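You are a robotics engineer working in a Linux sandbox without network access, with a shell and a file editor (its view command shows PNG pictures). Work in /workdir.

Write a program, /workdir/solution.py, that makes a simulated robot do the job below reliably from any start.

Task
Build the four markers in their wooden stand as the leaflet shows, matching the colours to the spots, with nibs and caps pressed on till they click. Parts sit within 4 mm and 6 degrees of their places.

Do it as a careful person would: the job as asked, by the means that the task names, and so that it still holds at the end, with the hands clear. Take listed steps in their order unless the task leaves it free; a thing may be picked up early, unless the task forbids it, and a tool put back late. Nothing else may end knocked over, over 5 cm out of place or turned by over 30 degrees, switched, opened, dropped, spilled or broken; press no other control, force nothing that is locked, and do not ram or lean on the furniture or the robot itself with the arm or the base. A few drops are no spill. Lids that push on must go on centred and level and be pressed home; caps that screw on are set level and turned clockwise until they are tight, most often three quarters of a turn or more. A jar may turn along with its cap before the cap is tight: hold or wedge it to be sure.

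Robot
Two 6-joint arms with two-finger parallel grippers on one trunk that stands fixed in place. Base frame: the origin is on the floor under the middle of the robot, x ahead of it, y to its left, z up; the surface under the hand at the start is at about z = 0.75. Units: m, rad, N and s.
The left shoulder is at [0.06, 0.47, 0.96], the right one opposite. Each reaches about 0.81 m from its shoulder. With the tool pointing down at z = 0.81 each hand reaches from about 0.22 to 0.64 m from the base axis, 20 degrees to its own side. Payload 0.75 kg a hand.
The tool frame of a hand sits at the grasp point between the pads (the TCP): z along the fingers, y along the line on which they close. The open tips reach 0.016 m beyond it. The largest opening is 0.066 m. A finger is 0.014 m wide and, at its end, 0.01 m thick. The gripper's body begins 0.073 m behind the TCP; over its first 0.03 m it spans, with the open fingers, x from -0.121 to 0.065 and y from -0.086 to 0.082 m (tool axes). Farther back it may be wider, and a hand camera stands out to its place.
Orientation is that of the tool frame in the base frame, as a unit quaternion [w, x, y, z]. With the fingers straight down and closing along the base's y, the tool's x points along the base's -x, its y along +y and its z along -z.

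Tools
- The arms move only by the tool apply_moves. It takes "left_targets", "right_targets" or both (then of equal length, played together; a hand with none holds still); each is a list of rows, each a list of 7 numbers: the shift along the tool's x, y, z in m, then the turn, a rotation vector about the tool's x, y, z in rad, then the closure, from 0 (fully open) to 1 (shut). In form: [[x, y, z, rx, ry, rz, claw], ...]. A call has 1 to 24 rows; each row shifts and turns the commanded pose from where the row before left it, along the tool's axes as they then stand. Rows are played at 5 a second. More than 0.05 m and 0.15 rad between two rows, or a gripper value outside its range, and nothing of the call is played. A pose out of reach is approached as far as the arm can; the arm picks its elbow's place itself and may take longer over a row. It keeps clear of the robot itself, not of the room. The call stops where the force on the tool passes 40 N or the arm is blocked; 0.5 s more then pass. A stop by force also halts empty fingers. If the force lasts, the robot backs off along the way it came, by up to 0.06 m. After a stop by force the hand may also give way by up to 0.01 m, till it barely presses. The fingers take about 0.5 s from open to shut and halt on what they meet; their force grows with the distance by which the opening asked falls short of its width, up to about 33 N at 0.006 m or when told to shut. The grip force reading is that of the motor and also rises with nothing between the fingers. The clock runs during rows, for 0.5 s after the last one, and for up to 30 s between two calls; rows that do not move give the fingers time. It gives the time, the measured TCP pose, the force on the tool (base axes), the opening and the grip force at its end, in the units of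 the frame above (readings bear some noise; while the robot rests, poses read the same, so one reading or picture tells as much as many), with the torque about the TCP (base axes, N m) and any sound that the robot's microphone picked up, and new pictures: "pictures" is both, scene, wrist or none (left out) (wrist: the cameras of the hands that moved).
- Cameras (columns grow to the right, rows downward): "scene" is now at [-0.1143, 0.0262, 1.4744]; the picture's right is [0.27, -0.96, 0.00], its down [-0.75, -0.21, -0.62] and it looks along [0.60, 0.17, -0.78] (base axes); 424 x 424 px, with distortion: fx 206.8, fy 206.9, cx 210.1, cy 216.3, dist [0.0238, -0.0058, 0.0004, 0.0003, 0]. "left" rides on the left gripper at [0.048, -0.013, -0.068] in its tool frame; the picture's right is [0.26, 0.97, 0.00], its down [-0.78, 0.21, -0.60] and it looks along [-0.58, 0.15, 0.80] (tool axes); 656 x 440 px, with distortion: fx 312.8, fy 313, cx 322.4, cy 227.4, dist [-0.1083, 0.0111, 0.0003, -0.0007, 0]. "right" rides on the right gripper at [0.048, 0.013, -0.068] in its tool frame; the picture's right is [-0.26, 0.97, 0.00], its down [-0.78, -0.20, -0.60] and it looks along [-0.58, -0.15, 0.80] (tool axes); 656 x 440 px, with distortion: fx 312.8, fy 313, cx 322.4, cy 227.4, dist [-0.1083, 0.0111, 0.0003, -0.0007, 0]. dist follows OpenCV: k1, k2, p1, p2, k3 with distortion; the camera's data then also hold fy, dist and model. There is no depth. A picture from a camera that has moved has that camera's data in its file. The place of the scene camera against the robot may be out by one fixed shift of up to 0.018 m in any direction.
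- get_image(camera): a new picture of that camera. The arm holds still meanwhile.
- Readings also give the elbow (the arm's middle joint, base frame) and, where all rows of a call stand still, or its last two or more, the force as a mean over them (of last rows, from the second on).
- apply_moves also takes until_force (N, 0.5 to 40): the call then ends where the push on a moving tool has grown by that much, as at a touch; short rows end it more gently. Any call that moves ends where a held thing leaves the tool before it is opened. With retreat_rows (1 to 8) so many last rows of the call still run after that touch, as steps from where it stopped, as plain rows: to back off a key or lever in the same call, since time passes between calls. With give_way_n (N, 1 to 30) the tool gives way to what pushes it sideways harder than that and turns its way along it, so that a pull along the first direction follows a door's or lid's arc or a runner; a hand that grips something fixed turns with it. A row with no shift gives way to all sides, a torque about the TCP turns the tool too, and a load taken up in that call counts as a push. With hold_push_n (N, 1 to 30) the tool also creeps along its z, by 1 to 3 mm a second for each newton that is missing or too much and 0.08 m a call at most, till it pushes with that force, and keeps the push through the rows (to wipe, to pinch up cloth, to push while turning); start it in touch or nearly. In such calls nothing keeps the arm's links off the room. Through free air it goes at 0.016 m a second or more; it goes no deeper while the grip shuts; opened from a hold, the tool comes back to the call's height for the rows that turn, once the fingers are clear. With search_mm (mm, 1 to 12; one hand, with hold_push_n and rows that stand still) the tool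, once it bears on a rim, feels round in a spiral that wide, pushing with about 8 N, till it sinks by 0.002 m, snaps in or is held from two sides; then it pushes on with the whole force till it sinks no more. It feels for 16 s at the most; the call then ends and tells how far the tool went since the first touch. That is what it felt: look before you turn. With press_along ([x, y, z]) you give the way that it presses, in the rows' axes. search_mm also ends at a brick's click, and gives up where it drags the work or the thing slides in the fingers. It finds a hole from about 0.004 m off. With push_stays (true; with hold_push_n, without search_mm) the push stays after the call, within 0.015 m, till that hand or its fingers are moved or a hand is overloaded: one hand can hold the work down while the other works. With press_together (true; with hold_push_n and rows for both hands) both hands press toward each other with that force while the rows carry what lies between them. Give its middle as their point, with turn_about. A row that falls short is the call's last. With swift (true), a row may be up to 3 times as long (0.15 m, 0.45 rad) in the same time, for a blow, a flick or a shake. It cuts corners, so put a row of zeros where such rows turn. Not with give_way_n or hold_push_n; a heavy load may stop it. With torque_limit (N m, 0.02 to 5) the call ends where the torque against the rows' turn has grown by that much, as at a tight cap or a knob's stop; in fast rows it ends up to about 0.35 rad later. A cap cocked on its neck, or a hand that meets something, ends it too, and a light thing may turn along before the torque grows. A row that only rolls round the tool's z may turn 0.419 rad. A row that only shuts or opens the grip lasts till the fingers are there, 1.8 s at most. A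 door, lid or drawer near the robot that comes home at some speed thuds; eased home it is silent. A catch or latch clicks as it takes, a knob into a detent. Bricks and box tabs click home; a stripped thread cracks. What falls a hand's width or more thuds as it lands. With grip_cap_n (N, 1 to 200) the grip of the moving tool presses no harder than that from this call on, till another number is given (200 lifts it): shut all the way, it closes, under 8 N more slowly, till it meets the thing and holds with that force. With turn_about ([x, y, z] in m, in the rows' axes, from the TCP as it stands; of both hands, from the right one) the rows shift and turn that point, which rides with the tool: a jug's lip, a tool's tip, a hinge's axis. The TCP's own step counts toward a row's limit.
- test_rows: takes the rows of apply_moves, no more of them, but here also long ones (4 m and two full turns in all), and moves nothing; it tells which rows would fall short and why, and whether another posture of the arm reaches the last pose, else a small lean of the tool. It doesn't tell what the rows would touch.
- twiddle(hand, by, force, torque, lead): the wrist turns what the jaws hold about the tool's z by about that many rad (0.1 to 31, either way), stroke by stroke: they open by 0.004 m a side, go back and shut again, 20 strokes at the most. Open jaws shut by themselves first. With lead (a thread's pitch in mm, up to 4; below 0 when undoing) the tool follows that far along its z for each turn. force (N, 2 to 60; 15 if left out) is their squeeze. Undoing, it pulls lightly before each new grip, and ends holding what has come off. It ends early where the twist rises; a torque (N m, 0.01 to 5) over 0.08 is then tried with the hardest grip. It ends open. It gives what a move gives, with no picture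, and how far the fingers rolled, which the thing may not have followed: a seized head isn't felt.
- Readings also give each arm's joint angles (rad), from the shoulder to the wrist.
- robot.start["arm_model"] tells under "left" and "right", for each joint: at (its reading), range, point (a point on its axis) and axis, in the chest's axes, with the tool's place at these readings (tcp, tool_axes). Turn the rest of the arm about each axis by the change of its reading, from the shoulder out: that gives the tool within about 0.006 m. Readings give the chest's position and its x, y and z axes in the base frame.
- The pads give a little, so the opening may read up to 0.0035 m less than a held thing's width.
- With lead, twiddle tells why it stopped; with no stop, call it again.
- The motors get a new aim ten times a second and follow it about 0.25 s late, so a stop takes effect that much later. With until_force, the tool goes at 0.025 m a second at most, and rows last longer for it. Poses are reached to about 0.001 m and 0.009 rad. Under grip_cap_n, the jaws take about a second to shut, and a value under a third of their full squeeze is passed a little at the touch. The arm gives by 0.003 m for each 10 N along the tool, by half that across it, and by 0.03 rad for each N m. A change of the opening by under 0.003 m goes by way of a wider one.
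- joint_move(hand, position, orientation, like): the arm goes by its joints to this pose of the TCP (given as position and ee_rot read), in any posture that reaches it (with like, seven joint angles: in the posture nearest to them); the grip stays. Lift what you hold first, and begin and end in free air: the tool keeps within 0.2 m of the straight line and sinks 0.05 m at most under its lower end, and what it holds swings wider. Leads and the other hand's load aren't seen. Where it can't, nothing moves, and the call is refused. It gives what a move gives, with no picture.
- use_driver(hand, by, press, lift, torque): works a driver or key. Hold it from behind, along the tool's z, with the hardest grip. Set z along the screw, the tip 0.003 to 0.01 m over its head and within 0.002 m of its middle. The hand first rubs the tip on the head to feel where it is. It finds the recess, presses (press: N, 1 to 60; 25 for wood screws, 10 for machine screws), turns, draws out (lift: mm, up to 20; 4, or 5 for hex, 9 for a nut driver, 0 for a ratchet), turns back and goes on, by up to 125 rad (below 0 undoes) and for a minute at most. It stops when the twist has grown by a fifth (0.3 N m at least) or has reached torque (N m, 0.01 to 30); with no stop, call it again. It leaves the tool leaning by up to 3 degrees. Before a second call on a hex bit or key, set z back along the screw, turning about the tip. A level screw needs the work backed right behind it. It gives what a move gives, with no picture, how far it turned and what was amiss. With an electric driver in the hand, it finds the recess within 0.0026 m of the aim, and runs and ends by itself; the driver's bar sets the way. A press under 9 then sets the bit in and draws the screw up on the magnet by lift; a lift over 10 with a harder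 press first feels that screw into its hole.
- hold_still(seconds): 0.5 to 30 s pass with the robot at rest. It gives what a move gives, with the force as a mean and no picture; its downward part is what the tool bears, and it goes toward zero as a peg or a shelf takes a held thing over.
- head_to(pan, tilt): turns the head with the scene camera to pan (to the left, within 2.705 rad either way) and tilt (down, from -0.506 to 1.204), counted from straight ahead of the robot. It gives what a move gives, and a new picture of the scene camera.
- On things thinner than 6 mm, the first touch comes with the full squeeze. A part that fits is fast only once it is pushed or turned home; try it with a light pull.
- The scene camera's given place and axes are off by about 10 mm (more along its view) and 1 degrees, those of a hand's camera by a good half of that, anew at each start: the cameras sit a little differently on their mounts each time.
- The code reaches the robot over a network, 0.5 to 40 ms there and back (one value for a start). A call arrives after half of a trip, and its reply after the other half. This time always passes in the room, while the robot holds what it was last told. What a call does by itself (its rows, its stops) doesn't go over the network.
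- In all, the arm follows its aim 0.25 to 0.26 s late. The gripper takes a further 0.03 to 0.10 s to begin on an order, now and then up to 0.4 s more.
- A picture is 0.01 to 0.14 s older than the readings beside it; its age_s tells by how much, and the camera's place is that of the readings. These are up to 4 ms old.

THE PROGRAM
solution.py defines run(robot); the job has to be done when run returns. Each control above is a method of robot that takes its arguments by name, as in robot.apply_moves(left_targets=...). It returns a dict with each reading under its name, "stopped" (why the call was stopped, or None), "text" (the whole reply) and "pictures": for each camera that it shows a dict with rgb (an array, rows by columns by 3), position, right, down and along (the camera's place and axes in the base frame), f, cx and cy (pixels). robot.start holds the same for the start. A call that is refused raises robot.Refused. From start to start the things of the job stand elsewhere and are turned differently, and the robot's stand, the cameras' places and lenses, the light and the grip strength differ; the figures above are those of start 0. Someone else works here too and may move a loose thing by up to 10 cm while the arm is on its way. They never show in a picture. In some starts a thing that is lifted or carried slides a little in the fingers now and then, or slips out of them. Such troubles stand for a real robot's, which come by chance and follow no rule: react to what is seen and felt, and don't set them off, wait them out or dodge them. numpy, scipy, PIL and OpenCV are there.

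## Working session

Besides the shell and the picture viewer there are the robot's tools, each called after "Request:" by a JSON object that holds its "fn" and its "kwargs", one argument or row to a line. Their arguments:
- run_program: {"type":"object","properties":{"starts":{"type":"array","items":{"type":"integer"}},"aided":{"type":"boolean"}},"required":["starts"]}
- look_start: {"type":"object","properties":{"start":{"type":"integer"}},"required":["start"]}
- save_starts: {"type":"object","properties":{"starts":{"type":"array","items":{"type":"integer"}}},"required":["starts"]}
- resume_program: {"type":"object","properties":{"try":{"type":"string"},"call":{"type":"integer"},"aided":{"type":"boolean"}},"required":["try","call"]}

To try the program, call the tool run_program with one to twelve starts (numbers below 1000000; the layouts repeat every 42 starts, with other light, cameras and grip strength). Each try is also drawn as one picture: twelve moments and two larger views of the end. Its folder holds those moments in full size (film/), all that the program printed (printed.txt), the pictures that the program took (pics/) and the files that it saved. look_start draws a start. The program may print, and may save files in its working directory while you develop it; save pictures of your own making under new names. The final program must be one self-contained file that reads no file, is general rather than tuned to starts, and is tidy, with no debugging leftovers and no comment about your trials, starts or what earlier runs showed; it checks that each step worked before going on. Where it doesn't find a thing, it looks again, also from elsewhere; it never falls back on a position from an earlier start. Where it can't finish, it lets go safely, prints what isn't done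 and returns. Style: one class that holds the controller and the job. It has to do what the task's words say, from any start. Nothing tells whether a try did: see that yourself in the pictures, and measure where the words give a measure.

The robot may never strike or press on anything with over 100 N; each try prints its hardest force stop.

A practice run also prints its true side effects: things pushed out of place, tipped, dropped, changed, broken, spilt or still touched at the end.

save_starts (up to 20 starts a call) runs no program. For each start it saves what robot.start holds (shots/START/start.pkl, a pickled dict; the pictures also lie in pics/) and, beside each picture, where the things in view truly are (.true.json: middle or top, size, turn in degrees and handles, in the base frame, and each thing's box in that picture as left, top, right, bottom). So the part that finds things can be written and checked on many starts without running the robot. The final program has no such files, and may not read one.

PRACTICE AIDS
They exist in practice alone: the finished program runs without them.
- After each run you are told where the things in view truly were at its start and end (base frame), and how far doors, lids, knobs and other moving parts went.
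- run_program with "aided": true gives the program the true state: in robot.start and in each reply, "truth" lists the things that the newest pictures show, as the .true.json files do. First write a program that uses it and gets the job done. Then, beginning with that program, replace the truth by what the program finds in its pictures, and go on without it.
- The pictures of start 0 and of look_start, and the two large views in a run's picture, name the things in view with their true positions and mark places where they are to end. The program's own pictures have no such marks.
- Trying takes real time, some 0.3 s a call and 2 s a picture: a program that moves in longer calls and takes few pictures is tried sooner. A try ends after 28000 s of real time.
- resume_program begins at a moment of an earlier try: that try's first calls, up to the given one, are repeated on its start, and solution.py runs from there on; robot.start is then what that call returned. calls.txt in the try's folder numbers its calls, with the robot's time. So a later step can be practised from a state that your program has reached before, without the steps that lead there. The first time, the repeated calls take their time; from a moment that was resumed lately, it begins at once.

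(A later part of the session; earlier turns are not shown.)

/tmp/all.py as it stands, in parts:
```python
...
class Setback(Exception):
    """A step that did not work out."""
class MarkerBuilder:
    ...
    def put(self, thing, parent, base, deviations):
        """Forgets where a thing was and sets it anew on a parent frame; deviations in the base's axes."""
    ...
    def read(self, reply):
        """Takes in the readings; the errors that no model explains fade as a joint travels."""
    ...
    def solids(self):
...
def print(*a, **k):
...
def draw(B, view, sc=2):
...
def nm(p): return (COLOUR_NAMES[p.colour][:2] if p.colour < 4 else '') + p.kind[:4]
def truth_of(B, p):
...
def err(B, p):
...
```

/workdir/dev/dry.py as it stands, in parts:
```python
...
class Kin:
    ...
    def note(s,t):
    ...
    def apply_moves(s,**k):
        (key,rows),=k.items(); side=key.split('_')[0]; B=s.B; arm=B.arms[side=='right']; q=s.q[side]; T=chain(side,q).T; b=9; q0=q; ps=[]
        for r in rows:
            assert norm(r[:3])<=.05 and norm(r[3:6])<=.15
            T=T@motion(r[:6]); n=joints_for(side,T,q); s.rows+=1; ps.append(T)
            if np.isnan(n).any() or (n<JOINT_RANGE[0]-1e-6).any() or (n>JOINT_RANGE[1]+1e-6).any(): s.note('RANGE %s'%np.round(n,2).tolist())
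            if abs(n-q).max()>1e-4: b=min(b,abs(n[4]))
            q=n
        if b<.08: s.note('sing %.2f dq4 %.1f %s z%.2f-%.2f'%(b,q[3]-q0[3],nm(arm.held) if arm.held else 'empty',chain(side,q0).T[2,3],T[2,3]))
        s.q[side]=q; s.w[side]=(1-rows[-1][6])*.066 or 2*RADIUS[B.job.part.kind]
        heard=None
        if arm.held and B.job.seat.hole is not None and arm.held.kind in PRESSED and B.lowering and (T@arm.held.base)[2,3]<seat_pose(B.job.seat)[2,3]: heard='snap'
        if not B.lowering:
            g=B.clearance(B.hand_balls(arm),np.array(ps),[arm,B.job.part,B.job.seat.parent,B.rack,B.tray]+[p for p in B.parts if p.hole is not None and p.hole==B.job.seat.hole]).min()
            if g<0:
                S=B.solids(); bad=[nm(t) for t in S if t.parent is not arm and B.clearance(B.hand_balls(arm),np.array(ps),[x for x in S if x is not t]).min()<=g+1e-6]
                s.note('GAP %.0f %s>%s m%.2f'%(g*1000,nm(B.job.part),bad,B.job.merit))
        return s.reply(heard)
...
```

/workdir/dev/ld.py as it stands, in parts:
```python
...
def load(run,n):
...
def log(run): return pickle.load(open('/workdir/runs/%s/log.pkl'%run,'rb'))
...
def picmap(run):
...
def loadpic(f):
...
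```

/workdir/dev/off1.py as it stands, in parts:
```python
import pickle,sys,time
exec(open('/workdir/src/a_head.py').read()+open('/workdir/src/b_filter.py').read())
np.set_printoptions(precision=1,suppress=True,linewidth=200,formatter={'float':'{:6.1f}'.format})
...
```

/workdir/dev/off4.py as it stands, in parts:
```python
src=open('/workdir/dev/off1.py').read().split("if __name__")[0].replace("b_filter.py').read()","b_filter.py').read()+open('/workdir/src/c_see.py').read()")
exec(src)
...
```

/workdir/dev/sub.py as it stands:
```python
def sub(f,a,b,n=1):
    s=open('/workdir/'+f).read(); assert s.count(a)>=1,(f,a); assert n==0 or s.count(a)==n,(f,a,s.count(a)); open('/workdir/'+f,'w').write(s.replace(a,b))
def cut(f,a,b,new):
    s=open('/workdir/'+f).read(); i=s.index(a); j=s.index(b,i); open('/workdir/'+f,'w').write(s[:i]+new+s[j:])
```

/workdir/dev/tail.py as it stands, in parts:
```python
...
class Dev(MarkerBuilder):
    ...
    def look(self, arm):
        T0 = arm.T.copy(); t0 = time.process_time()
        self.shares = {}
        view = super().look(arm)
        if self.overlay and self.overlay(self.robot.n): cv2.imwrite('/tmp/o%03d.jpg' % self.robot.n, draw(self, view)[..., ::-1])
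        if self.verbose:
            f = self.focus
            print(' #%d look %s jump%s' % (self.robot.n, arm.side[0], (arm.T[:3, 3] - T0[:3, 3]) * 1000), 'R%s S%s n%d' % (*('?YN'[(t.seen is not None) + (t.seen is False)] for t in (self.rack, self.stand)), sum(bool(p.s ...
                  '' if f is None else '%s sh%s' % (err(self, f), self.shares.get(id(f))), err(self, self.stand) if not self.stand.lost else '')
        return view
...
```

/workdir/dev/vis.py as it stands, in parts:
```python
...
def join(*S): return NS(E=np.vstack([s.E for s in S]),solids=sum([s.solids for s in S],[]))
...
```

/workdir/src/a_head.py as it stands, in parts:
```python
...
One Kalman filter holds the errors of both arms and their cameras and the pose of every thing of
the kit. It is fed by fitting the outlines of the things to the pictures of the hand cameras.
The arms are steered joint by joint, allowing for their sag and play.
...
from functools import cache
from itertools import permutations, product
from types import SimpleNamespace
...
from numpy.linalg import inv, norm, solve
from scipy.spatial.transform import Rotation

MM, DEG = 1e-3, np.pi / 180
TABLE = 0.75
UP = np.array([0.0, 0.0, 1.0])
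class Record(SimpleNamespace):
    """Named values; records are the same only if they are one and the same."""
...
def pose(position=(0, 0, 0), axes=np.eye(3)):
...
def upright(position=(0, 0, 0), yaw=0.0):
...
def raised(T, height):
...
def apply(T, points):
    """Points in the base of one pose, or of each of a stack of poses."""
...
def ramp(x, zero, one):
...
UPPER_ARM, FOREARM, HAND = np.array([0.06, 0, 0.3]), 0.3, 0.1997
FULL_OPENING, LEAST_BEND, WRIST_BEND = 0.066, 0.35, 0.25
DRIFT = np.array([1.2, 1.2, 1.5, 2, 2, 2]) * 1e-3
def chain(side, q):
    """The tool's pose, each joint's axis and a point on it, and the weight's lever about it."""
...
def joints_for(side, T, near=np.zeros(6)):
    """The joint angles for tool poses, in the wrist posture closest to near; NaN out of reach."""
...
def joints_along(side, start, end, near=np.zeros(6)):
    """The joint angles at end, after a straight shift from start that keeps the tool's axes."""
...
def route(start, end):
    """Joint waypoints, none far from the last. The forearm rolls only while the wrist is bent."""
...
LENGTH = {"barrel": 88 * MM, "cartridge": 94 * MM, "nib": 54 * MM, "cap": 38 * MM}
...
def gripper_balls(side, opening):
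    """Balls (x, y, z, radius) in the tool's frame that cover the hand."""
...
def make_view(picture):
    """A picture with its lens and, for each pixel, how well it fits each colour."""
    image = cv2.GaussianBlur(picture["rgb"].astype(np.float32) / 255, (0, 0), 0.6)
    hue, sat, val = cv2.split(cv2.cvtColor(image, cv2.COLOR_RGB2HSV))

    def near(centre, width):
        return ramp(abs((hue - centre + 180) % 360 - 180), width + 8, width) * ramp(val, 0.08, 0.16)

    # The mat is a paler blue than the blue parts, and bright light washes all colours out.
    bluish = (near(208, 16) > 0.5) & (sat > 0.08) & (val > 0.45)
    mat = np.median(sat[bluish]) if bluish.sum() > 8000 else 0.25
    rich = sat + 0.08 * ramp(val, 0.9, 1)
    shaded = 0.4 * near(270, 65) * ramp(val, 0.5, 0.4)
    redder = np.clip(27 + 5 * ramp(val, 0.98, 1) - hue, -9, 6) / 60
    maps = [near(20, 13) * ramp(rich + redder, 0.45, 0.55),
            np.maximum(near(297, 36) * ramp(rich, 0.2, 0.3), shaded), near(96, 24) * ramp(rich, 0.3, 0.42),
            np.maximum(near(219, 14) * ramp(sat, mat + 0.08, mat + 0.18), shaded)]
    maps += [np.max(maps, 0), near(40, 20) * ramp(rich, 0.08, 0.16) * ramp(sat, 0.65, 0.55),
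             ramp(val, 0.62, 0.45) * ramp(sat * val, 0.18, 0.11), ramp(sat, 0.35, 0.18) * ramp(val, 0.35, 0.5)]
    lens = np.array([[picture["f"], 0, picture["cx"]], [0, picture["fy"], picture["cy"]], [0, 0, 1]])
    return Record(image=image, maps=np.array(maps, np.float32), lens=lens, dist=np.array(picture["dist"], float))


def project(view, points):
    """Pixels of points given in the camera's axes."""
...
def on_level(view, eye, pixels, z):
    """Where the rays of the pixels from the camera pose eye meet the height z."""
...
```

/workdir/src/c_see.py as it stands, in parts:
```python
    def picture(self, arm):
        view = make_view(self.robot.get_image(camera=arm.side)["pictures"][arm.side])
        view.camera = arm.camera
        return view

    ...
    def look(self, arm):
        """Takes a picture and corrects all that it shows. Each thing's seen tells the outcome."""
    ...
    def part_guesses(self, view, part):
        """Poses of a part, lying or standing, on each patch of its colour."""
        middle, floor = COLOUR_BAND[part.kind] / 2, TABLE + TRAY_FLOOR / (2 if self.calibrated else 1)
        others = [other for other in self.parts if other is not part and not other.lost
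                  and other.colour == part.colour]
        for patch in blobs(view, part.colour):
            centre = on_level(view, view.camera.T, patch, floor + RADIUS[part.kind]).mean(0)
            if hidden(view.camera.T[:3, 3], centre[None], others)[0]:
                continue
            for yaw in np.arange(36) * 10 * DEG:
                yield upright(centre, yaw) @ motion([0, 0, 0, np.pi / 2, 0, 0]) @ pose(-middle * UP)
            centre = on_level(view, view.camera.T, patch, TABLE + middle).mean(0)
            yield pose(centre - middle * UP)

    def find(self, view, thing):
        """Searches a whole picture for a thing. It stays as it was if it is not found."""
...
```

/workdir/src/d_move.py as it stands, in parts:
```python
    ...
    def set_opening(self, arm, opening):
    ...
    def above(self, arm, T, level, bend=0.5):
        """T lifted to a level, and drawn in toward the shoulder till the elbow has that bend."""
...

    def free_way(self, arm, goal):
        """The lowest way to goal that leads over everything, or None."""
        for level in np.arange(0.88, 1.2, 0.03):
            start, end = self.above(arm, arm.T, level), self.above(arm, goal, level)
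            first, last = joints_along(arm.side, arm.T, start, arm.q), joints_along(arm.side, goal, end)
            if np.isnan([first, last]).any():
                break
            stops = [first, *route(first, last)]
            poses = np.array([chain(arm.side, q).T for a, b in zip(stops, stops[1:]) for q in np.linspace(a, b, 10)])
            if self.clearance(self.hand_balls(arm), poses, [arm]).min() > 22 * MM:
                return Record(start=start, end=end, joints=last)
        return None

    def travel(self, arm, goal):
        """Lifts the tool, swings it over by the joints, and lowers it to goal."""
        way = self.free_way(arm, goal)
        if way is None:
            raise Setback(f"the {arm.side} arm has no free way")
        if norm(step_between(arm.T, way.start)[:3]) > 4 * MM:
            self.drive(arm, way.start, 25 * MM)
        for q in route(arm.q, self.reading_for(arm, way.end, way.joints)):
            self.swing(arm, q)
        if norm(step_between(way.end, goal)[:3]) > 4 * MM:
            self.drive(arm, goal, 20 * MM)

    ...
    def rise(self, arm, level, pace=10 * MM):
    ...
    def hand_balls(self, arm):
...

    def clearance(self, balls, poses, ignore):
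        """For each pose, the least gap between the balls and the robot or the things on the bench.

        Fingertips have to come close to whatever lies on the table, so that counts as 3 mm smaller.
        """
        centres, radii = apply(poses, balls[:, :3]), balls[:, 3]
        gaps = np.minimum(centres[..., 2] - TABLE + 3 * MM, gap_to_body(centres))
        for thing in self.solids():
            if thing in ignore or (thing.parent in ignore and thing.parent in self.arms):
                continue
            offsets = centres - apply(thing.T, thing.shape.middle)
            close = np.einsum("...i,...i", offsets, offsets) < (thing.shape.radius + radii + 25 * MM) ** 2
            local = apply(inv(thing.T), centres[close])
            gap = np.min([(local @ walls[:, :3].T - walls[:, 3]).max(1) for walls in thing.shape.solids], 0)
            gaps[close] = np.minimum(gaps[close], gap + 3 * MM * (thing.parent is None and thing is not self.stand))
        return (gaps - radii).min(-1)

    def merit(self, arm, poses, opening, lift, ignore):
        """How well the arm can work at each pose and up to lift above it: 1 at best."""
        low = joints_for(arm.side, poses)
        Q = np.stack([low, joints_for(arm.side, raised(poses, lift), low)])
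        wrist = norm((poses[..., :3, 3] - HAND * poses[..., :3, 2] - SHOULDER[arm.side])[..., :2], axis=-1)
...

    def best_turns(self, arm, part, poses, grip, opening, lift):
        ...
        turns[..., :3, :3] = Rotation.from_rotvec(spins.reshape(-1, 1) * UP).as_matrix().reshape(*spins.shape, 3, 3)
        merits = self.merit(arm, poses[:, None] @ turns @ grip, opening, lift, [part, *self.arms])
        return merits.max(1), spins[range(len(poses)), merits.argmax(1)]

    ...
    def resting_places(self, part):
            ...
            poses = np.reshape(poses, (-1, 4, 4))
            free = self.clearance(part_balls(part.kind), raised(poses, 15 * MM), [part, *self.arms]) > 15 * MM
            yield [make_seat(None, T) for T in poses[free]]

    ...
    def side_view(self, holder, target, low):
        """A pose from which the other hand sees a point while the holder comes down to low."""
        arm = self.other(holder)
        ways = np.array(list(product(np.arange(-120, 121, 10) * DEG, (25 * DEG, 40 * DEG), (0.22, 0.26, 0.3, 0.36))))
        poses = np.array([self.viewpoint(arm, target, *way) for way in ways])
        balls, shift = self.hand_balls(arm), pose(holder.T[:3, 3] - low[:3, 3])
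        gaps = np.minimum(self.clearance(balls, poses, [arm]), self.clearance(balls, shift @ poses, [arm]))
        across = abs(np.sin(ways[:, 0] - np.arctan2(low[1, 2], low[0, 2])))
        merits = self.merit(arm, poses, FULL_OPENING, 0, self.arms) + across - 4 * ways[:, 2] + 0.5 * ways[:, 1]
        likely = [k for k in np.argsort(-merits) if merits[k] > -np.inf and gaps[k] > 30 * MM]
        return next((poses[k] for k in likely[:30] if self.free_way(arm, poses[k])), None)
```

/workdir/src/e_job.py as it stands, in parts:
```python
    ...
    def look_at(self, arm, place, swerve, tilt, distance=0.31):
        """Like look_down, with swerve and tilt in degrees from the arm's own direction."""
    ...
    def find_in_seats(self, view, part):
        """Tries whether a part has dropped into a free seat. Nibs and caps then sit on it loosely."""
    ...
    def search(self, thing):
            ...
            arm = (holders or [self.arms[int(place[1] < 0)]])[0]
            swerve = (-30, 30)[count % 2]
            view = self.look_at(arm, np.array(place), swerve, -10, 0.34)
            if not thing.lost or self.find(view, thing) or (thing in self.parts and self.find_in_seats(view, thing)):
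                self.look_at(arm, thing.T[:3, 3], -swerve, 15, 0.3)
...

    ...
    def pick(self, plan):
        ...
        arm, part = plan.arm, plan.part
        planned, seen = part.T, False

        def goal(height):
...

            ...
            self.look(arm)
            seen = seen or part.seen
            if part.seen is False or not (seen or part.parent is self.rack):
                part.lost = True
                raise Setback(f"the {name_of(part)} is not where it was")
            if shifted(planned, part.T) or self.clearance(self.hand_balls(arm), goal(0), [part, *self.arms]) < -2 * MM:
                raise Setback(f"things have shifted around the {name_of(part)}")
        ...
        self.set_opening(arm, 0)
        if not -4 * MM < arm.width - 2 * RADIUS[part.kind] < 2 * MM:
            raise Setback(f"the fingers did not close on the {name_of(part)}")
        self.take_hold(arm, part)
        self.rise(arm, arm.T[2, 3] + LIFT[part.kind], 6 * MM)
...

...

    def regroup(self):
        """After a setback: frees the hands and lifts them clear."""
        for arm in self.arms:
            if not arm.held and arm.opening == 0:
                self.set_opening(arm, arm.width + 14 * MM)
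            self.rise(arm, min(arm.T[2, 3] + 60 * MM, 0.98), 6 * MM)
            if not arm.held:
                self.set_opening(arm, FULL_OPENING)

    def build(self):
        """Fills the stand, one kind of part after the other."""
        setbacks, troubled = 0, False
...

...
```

View /tmp/m.jpg

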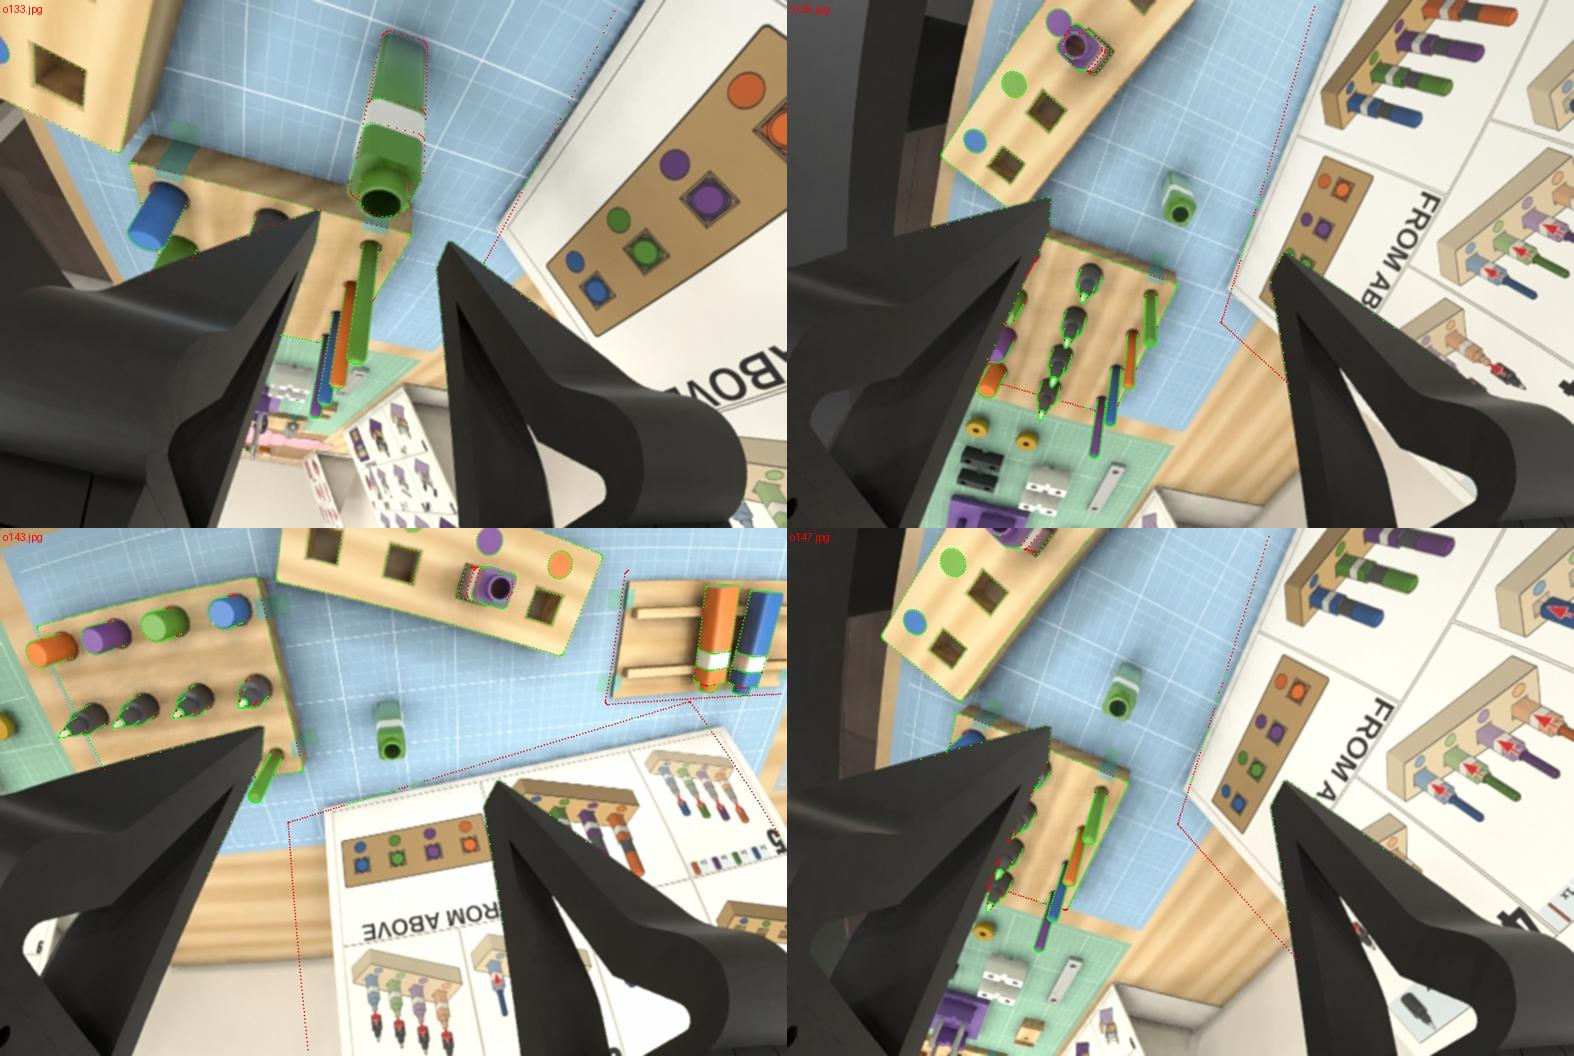

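```bash
cd /workdir/dev; python - <<'E'
from sub import *
sub('src/a_head.py','from scipy.spatial.transform import Rotation','from scipy.spatial.distance import cdist\nfrom scipy.spatial.transform import Rotation')
cut('src/d_move.py','    def free_way(','    def travel(','''    def free_way(self, arm, goal):
        """The lowest way to goal that leads over everything and past the other arm, or None."""
        low, other = joints_for(arm.side, goal), self.other(arm)
        berth = min(ARM_BERTH, self.arms_gap(arm, [arm.q], other.q) - 3 * MM)
        for level in np.arange(0.88, 1.2, 0.03):
            start, end = self.above(arm, arm.T, level), self.above(arm, goal, level)
            first, last = joints_along(arm.side, arm.T, start, arm.q), joints_along(arm.side, goal, end)
            if np.isnan([first, last, low]).any():
                break
            stops = [arm.q, first, *route(first, last), low]
            way = np.vstack([np.linspace(a, b, 10) for a, b in zip(stops, stops[1:])])
            poses = np.array([chain(arm.side, q).T for q in way[10:-10]])
            if self.clearance(self.hand_balls(arm), poses).min() > 22 * MM and self.arms_gap(arm, way, other.q) > berth:
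                return Record(start=start, end=end, joints=last)
        return None

''')
sub('src/d_move.py','''    def clearance(self, balls, poses, ignore):''','''    def arm_balls(self, arm, q):
        """Balls in the base frame that cover a whole arm at the joint angles q."""
        links, hand = chain(arm.side, q), self.hand_balls(arm)
        limbs = np.vstack([np.linspace(links.points[k], links.points[k + 2], 7) for k in (0, 2)])
        return np.r_[np.c_[limbs, np.full(len(limbs), 55 * MM)], np.c_[apply(links.T, hand[:, :3]), hand[:, 3]]]

    def arms_gap(self, arm, way, other_q):
        """The least gap between an arm on its way and the other arm at given joint angles."""
        own, others = np.vstack([self.arm_balls(arm, q) for q in way]), self.arm_balls(self.other(arm), other_q)
        return np.min(cdist(own[:, :3], others[:, :3]) - own[:, 3:] - others[:, 3])

    def clearance(self, balls, poses, ignore=None):''')
sub('src/d_move.py','''            if thing in ignore or (thing.parent in ignore and thing.parent in self.arms):''','''            if thing is ignore or thing.parent in self.arms:''')
sub('src/d_move.py','def merit(self, arm, poses, opening, lift, ignore):','def merit(self, arm, poses, opening, lift, ignore=None):')
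sub('src/d_move.py','lift, [part, *self.arms])','lift, part)')
sub('src/d_move.py','raised(poses, 15 * MM), [part, *self.arms])','raised(poses, 15 * MM), part)')
sub('src/e_job.py','goal(0), [part, *self.arms])','goal(0), part)')
s=open('/workdir/src/d_move.py').read(); i=s.index('        balls, shift = self.hand_balls(arm), pose(holder')
s=s[:i]+'''        across = abs(np.sin(ways[:, 0] - np.arctan2(low[1, 2], low[0, 2])))
        merits = self.merit(arm, poses, FULL_OPENING, 0) + across - 4 * ways[:, 2] + 0.5 * ways[:, 1]
        merits[self.clearance(self.hand_balls(arm), poses) < 30 * MM] = -np.inf
        descent = np.linspace(holder.q, joints_for(holder.side, low, holder.q), 3)
        views = (poses[k] for k in np.argsort(-merits) if merits[k] > -np.inf
                 and self.arms_gap(holder, descent, joints_for(arm.side, poses[k])) > ARM_BERTH + 5 * MM)
        first = 3 * holder.held.failures
        return next((T for T in islice(views, first, first + 20) if self.free_way(arm, T)), None)
'''
open('/workdir/src/d_move.py','w').write(s)
sub('src/d_move.py','''        """A pose from which the other hand sees a point while the holder comes down to low."""''','''        """A pose from which the other hand sees a point while the holder comes down to low.

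        Each failure with the held part leads to another one.
        """''')
sub('src/a_head.py','from itertools import permutations','from itertools import islice, permutations')
sub('src/a_head.py','FULL_OPENING, LEAST_BEND, WRIST_BEND = 0.066, 0.35, 0.25','FULL_OPENING, ARM_BERTH, LEAST_BEND, WRIST_BEND = 66 * MM, 25 * MM, 0.35, 0.25')
cut('src/e_job.py','    def regroup(','    def build(','''    def regroup(self):
        """After a setback: frees the hands and lifts them clear."""
        for arm in self.arms:
            with suppress(*self.setbacks):
                if not arm.held and arm.opening == 0:
                    self.set_opening(arm, arm.width + 14 * MM)
                self.rise(arm, min(arm.T[2, 3] + 60 * MM, 0.95), 6 * MM)
                if not arm.held:
                    self.set_opening(arm, FULL_OPENING)

''')
sub('src/e_job.py','''        planned, seen = part.T, False
''','''        planned = part.T
''')
sub('src/e_job.py','''            seen = seen or part.seen
            if part.seen is False or not (seen or part.parent is self.rack):
''','''            if part.seen is False:
''')
sub('src/e_job.py','''< 2 * MM:
            raise Setback(f"the fingers did not close''','''< 2 * MM:
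            part.lost = part.parent is None or part.failures > 0
            raise Setback(f"the fingers did not close''')
sub('src/c_see.py','''            centre = on_level(view, view.camera.T, patch, TABLE + middle).mean(0)
            yield pose(centre - middle * UP)
''','''            facing = np.arctan2(*(centre - view.camera.T[:3, 3])[1::-1]) + 90 * DEG
            for height, yaw in product(np.linspace(0.3, 1, 8) * LENGTH[part.kind], np.array([-30, 0, 30]) * DEG):
                yield upright(on_level(view, view.camera.T, patch, TABLE + height).mean(0) - height * UP, facing + yaw)
''')
sub('src/e_job.py','''            swerve = (-30, 30)[count % 2]
            view = self.look_at(arm, np.array(place), swerve, -10, 0.34)
''','''            swerve, tilt = ((-30, -10), (30, 12))[count % 2]
            view = self.look_at(arm, np.array(place), swerve, tilt, 0.32)
''')
sub('dev/dry.py','''[arm,B.job.part,B.job.seat.parent,B.rack,B.tray]+[p for p in B.parts if p.hole is not None and p.hole==B.job.seat.hole]).min()''','''B.job.part).min() if not arm.held else B.clearance(gripper_balls(side,.02),np.array(ps)).min()
            ag=B.arms_gap(arm,[q],B.other(arm).q)
            if ag<.02: s.note('ARMS %.0f'%(ag*1000))''')
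sub('dev/dry.py','''S=B.solids(); bad=[nm(t) for t in S if t.parent is not arm and B.clearance(B.hand_balls(arm),np.array(ps),[x for x in S if x is not t]).min()<=g+1e-6]''','bad=0')
E
cat > fs.py <<'E'
# fs.py run state part from to: tries to find a lost part in each picture
from ld import *
import copy
run,n0,name,a,b=sys.argv[1],int(sys.argv[2]),sys.argv[3],int(sys.argv[4]),int(sys.argv[5])
B=load(run,n0); B.verbose=0; B.overlay=None; PM=picmap(run); part=[p for p in B.parts if nm(p)==name]
part=[p for p in part if p.lost or p.parent in B.arms or len(part)==1][0]
for arm in B.arms: arm.held=None
B.put(part,None,part.T,np.zeros(6)); part.lost=True; k=B.parts.index(part)
for n,nm_,kw,m in log(run):
    if nm_=='refused' or not n0<n<=b: continue
    if nm_!='get_image': B.read(m); continue
    if n<a: continue
    R=Record(n=n,truth=m['truth'],get_image=lambda camera:{'pictures':{camera:loadpic(PM[n])}})
    B.robot=R; v=B.look(B.arms[kw['camera']=='right']); B.robot=None; C=copy.deepcopy(B); C.robot=R; v.camera=C.arms[kw['camera']=='right'].camera; p=C.parts[k]
    C.verbose=int(os.environ.get('V',0)); C.shares={}; t=truth_of(C,p); t0=time.time()
    f=C.find(v,p) or C.find_in_seats(v,p)
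    if t: sight=np.array(t['centre'])-v.camera.T[:3,3]; px=project(v,apply(inv(v.camera.T),np.array(t['centre'])))
    print(n,f,t and 'px%s d%.0f a%.0f'%(px.astype(int),norm(sight)*1000,np.arccos(-sight[2]/norm(sight))/DEG),(err(C,p),p.T[:3,2]*10,C.shares.get(id(p)),p.parent and p.parent.kind) if f else '','%.1fs'%(time.time()-t0))
    if os.environ.get('O'): cv2.imwrite('/tmp/o%03d.jpg'%n,draw(C,v)[...,::-1])
E
python fs.py 029_start243 122 grbarr 130 243
```

```text
133 False px[321 102] d147 a35  0.3s
139 False px[321 166] d305 a17  0.4s
143 False px[320 165] d305 a21  0.3s
147 False px[277 137] d297 a17  0.1s
150 False px[360 251] d351 a33  0.3s
153 False px[191 247] d363 a36  0.1s
158 True px[442 271] d372 a38 ('grbarr e[1.8 13.2 -7.0] z0 t0', array([-0.4, -9.7, 2.3]), 0.58, None) 0.3s
162 False px[256 170] d263 a41  0.3s
167 False px[321 183] d132 a13  0.2s
177 False px[296 209] d321 a24  0.3s
180 False px[268 164] d306 a17  0.1s
184 False px[276 135] d297 a17  0.1s
187 False px[154  78] d321 a24  0.3s
190 False px[430 178] d336 a29  0.3s
193 False px[187 269] d380 a40  0.3s
199 False px[508 103] d331 a27  0.2s
202 False px[282 323] d411 a45  0.3s
207 False px[ 56 266] d461 a51  0.1s
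210 False px[-18 146] d443 a49  0.1s
214 False px[667 -13] d417 a45  0.0s
217 False px[407 394] d521 a56  0.0s
221 False px[-120  173] d571 a59  0.1s
224 False px[-443 -760] d528 a56  0.1s
228 False px[277 136] d298 a17  0.1s
231 False px[154  77] d320 a24  0.3s
234 False px[429 179] d336 a29  0.3s
237 False px[187 270] d380 a40  0.3s
243 False px[509 100] d330 a27  0.0s
```

```bash
cd /workdir/dev; python - <<'E'
from ld import *
np.set_printoptions(formatter={'float':'{:.2f}'.format})
run='029_start243'; PM=picmap(run); B=load(run,122); B.verbose=0; B.overlay=None; part=B.parts[2]
for n,nm_,kw,m in log(run):
    if nm_=='refused' or not 122<n<=163: continue
    if nm_!='get_image': B.read(m); continue
    B.robot=Record(n=n,truth=m['truth'],get_image=lambda camera:{'pictures':{camera:loadpic(PM[n])}}); v=B.look(B.arms[kw['camera']=='right'])
    hsv=cv2.cvtColor(v.image,cv2.COLOR_RGB2HSV); d=v.camera.T[:3,3]-part.T[:3,3]; d[2]=0; d*=.01/norm(d)
    px=project(v,apply(inv(v.camera.T),apply(part.T,np.outer([.008,.025,.045,.059,.073],UP))+d)).astype(int)
    print(n,' '.join('%.0f/%.2f/%.2f'%tuple(hsv[y,x]) for x,y in px))
E
```

```text
133 164/0.24/0.35 133/0.29/0.47 112/0.40/0.49 77/0.03/0.78 102/0.51/0.50
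139 161/0.25/0.52 153/0.23/0.63 142/0.14/0.68 122/0.08/0.78 109/0.36/0.59
143 179/0.22/0.54 155/0.24/0.61 134/0.28/0.60 120/0.02/0.83 109/0.37/0.54
147 182/0.22/0.47 161/0.23/0.59 146/0.25/0.63 142/0.06/0.83 119/0.28/0.59
150 158/0.28/0.41 129/0.31/0.50 109/0.41/0.54 70/0.03/0.83 100/0.51/0.53
153 147/0.25/0.39 123/0.30/0.47 106/0.38/0.50 58/0.05/0.62 94/0.34/0.37
158 133/0.33/0.30 115/0.37/0.42 102/0.50/0.47 74/0.05/0.76 97/0.55/0.48
162 134/0.32/0.34 115/0.37/0.44 105/0.47/0.48 68/0.04/0.76 98/0.54/0.47
```

```bash
cd /workdir/dev; python - <<'E'
from sub import *
cut('src/a_head.py','    # The mat is a paler blue','    maps += [np.max','''    # The mat is a paler blue than the blue parts. Bright light washes all colours out, and glossy
    # sides take on the mat's hue.
    bluish = (near(208, 16) > 0.5) & (sat > 0.08) & (val > 0.45)
    mat = np.median(sat[bluish]) if bluish.sum() > 8000 else 0.25
    rich = sat + 0.08 * ramp(val, 0.9, 1)
    shaded = 0.4 * near(270, 65) * ramp(val, 0.5, 0.4)
    sheen = 0.7 * near(140, 35) * ramp(sat, 0.14, 0.22) * ramp(val, 0.72, 0.64)
    redder = np.clip(27 + 5 * ramp(val, 0.98, 1) - hue, -9, 6) / 60
    maps = [near(20, 13) * ramp(rich + redder, 0.45, 0.55),
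            np.maximum(near(297, 36) * ramp(rich, 0.2, 0.3), shaded),
            np.maximum(near(96, 24) * ramp(rich, 0.3, 0.42), sheen),
            np.maximum(near(219, 14) * ramp(sat, mat + 0.08, mat + 0.18), shaded)]
''')
E
python fs.py 029_start243 122 grbarr 130 200
```

```text
133 True px[321 102] d147 a35 ('grbarr e[1.0 3.7 0.0] z0 t0', array([-0.0, 0.0, 10.0]), 0.71, None) 0.5s
139 True px[321 166] d305 a17 ('grbarr e[1.1 4.1 0.0] z0 t0', array([-0.0, -0.0, 10.0]), 0.69, None) 0.4s
143 True px[320 165] d305 a21 ('grbarr e[1.0 3.8 -0.0] z0 t0', array([-0.0, -0.0, 10.0]), 0.76, None) 0.4s
147 True px[277 137] d297 a17 ('grbarr e[1.1 4.4 -0.0] z0 t0', array([-0.0, -0.0, 10.0]), 0.72, None) 0.3s
150 False px[360 251] d351 a33  0.3s
153 True px[191 247] d363 a36 ('grbarr e[0.7 3.5 -0.0] z0 t0', array([0.0, 0.0, 10.0]), 0.7, None) 0.3s
158 True px[442 271] d372 a38 ('grbarr e[1.6 3.6 -0.0] z0 t0', array([-0.0, -0.0, 10.0]), 0.78, None) 0.3s
162 True px[256 170] d263 a41 ('grbarr e[1.5 3.8 -0.0] z0 t0', array([-0.0, -0.0, 10.0]), 0.8, None) 0.4s
167 False px[321 183] d132 a13  0.3s
177 False px[296 209] d321 a24  0.4s
180 True px[268 164] d306 a17 ('grbarr e[0.7 3.6 -0.0] z0 t0', array([-0.0, -0.0, 10.0]), 0.69, None) 0.4s
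184 True px[276 135] d297 a17 ('grbarr e[0.9 3.9 -0.0] z0 t0', array([-0.0, -0.0, 10.0]), 0.69, None) 0.4s
187 False px[154  78] d321 a24  0.5s
190 False px[430 178] d336 a29  0.5s
193 True px[187 269] d380 a40 ('grbarr e[1.3 3.6 -0.0] z0 t0', array([-0.0, -0.0, 10.0]), 0.68, None) 0.5s
199 True px[508 103] d331 a27 ('grbarr e[1.1 3.9 -0.0] z0 t0', array([-0.0, -0.0, 10.0]), 0.78, None) 0.5s
```

```bash
cd /workdir; ls; ls dev; wc -l src/*; cat dev/mk.sh; ls runs | tail -20
```

```text
crop.py
dev
lay.pkl
lay.py
lay2.py
mont.py
pics
runs
shots
solution.py
src
start0
G.pkl
arm2.py
base.py
body.py
cams.pkl
cp.py
cs.py
dry.py
fing.py
fs.py
geo.py
hs.py
j1.py
ld.py
leaf.py
leaf2.py
mk.sh
off1.py
off2.py
off3.py
off4.py
off5.py
ph.py
plan1.py
q1.py
q2.py
q3.py
q4.py
q5.py
q6.py
q7.py
q8.py
q9.py
rp.py
rs.py
rs2.py
show.py
sub.py
t1.py
t2.py
t3.py
t4.py
tail.py
tm.py
vis.py
x0.py
x1.py
x2.py
x3.py
x4.py
x5.py
  500 src/a_head.py
  220 src/b_filter.py
  166 src/c_see.py
  349 src/d_move.py
  342 src/e_job.py
 1577 total
#!/bin/bash
# mk.sh [dev tail files]
cd /workdir/src; cat a_head.py b_filter.py c_see.py d_move.py e_job.py > /workdir/solution.py
for f in "$@"; do cat /workdir/dev/$f >> /workdir/solution.py; done
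python -c "import ast;ast.parse(open('/workdir/solution.py').read())"
021_start43
021_start51
021_start6
022_start128
022_start132
023_start141
023_start164
023_start165
023_start174
024_start174
025_start174
026_start174
027_start141
027_start207
028_start141
029_start243
029_start253
029_start261
029_start266
030_start174
```

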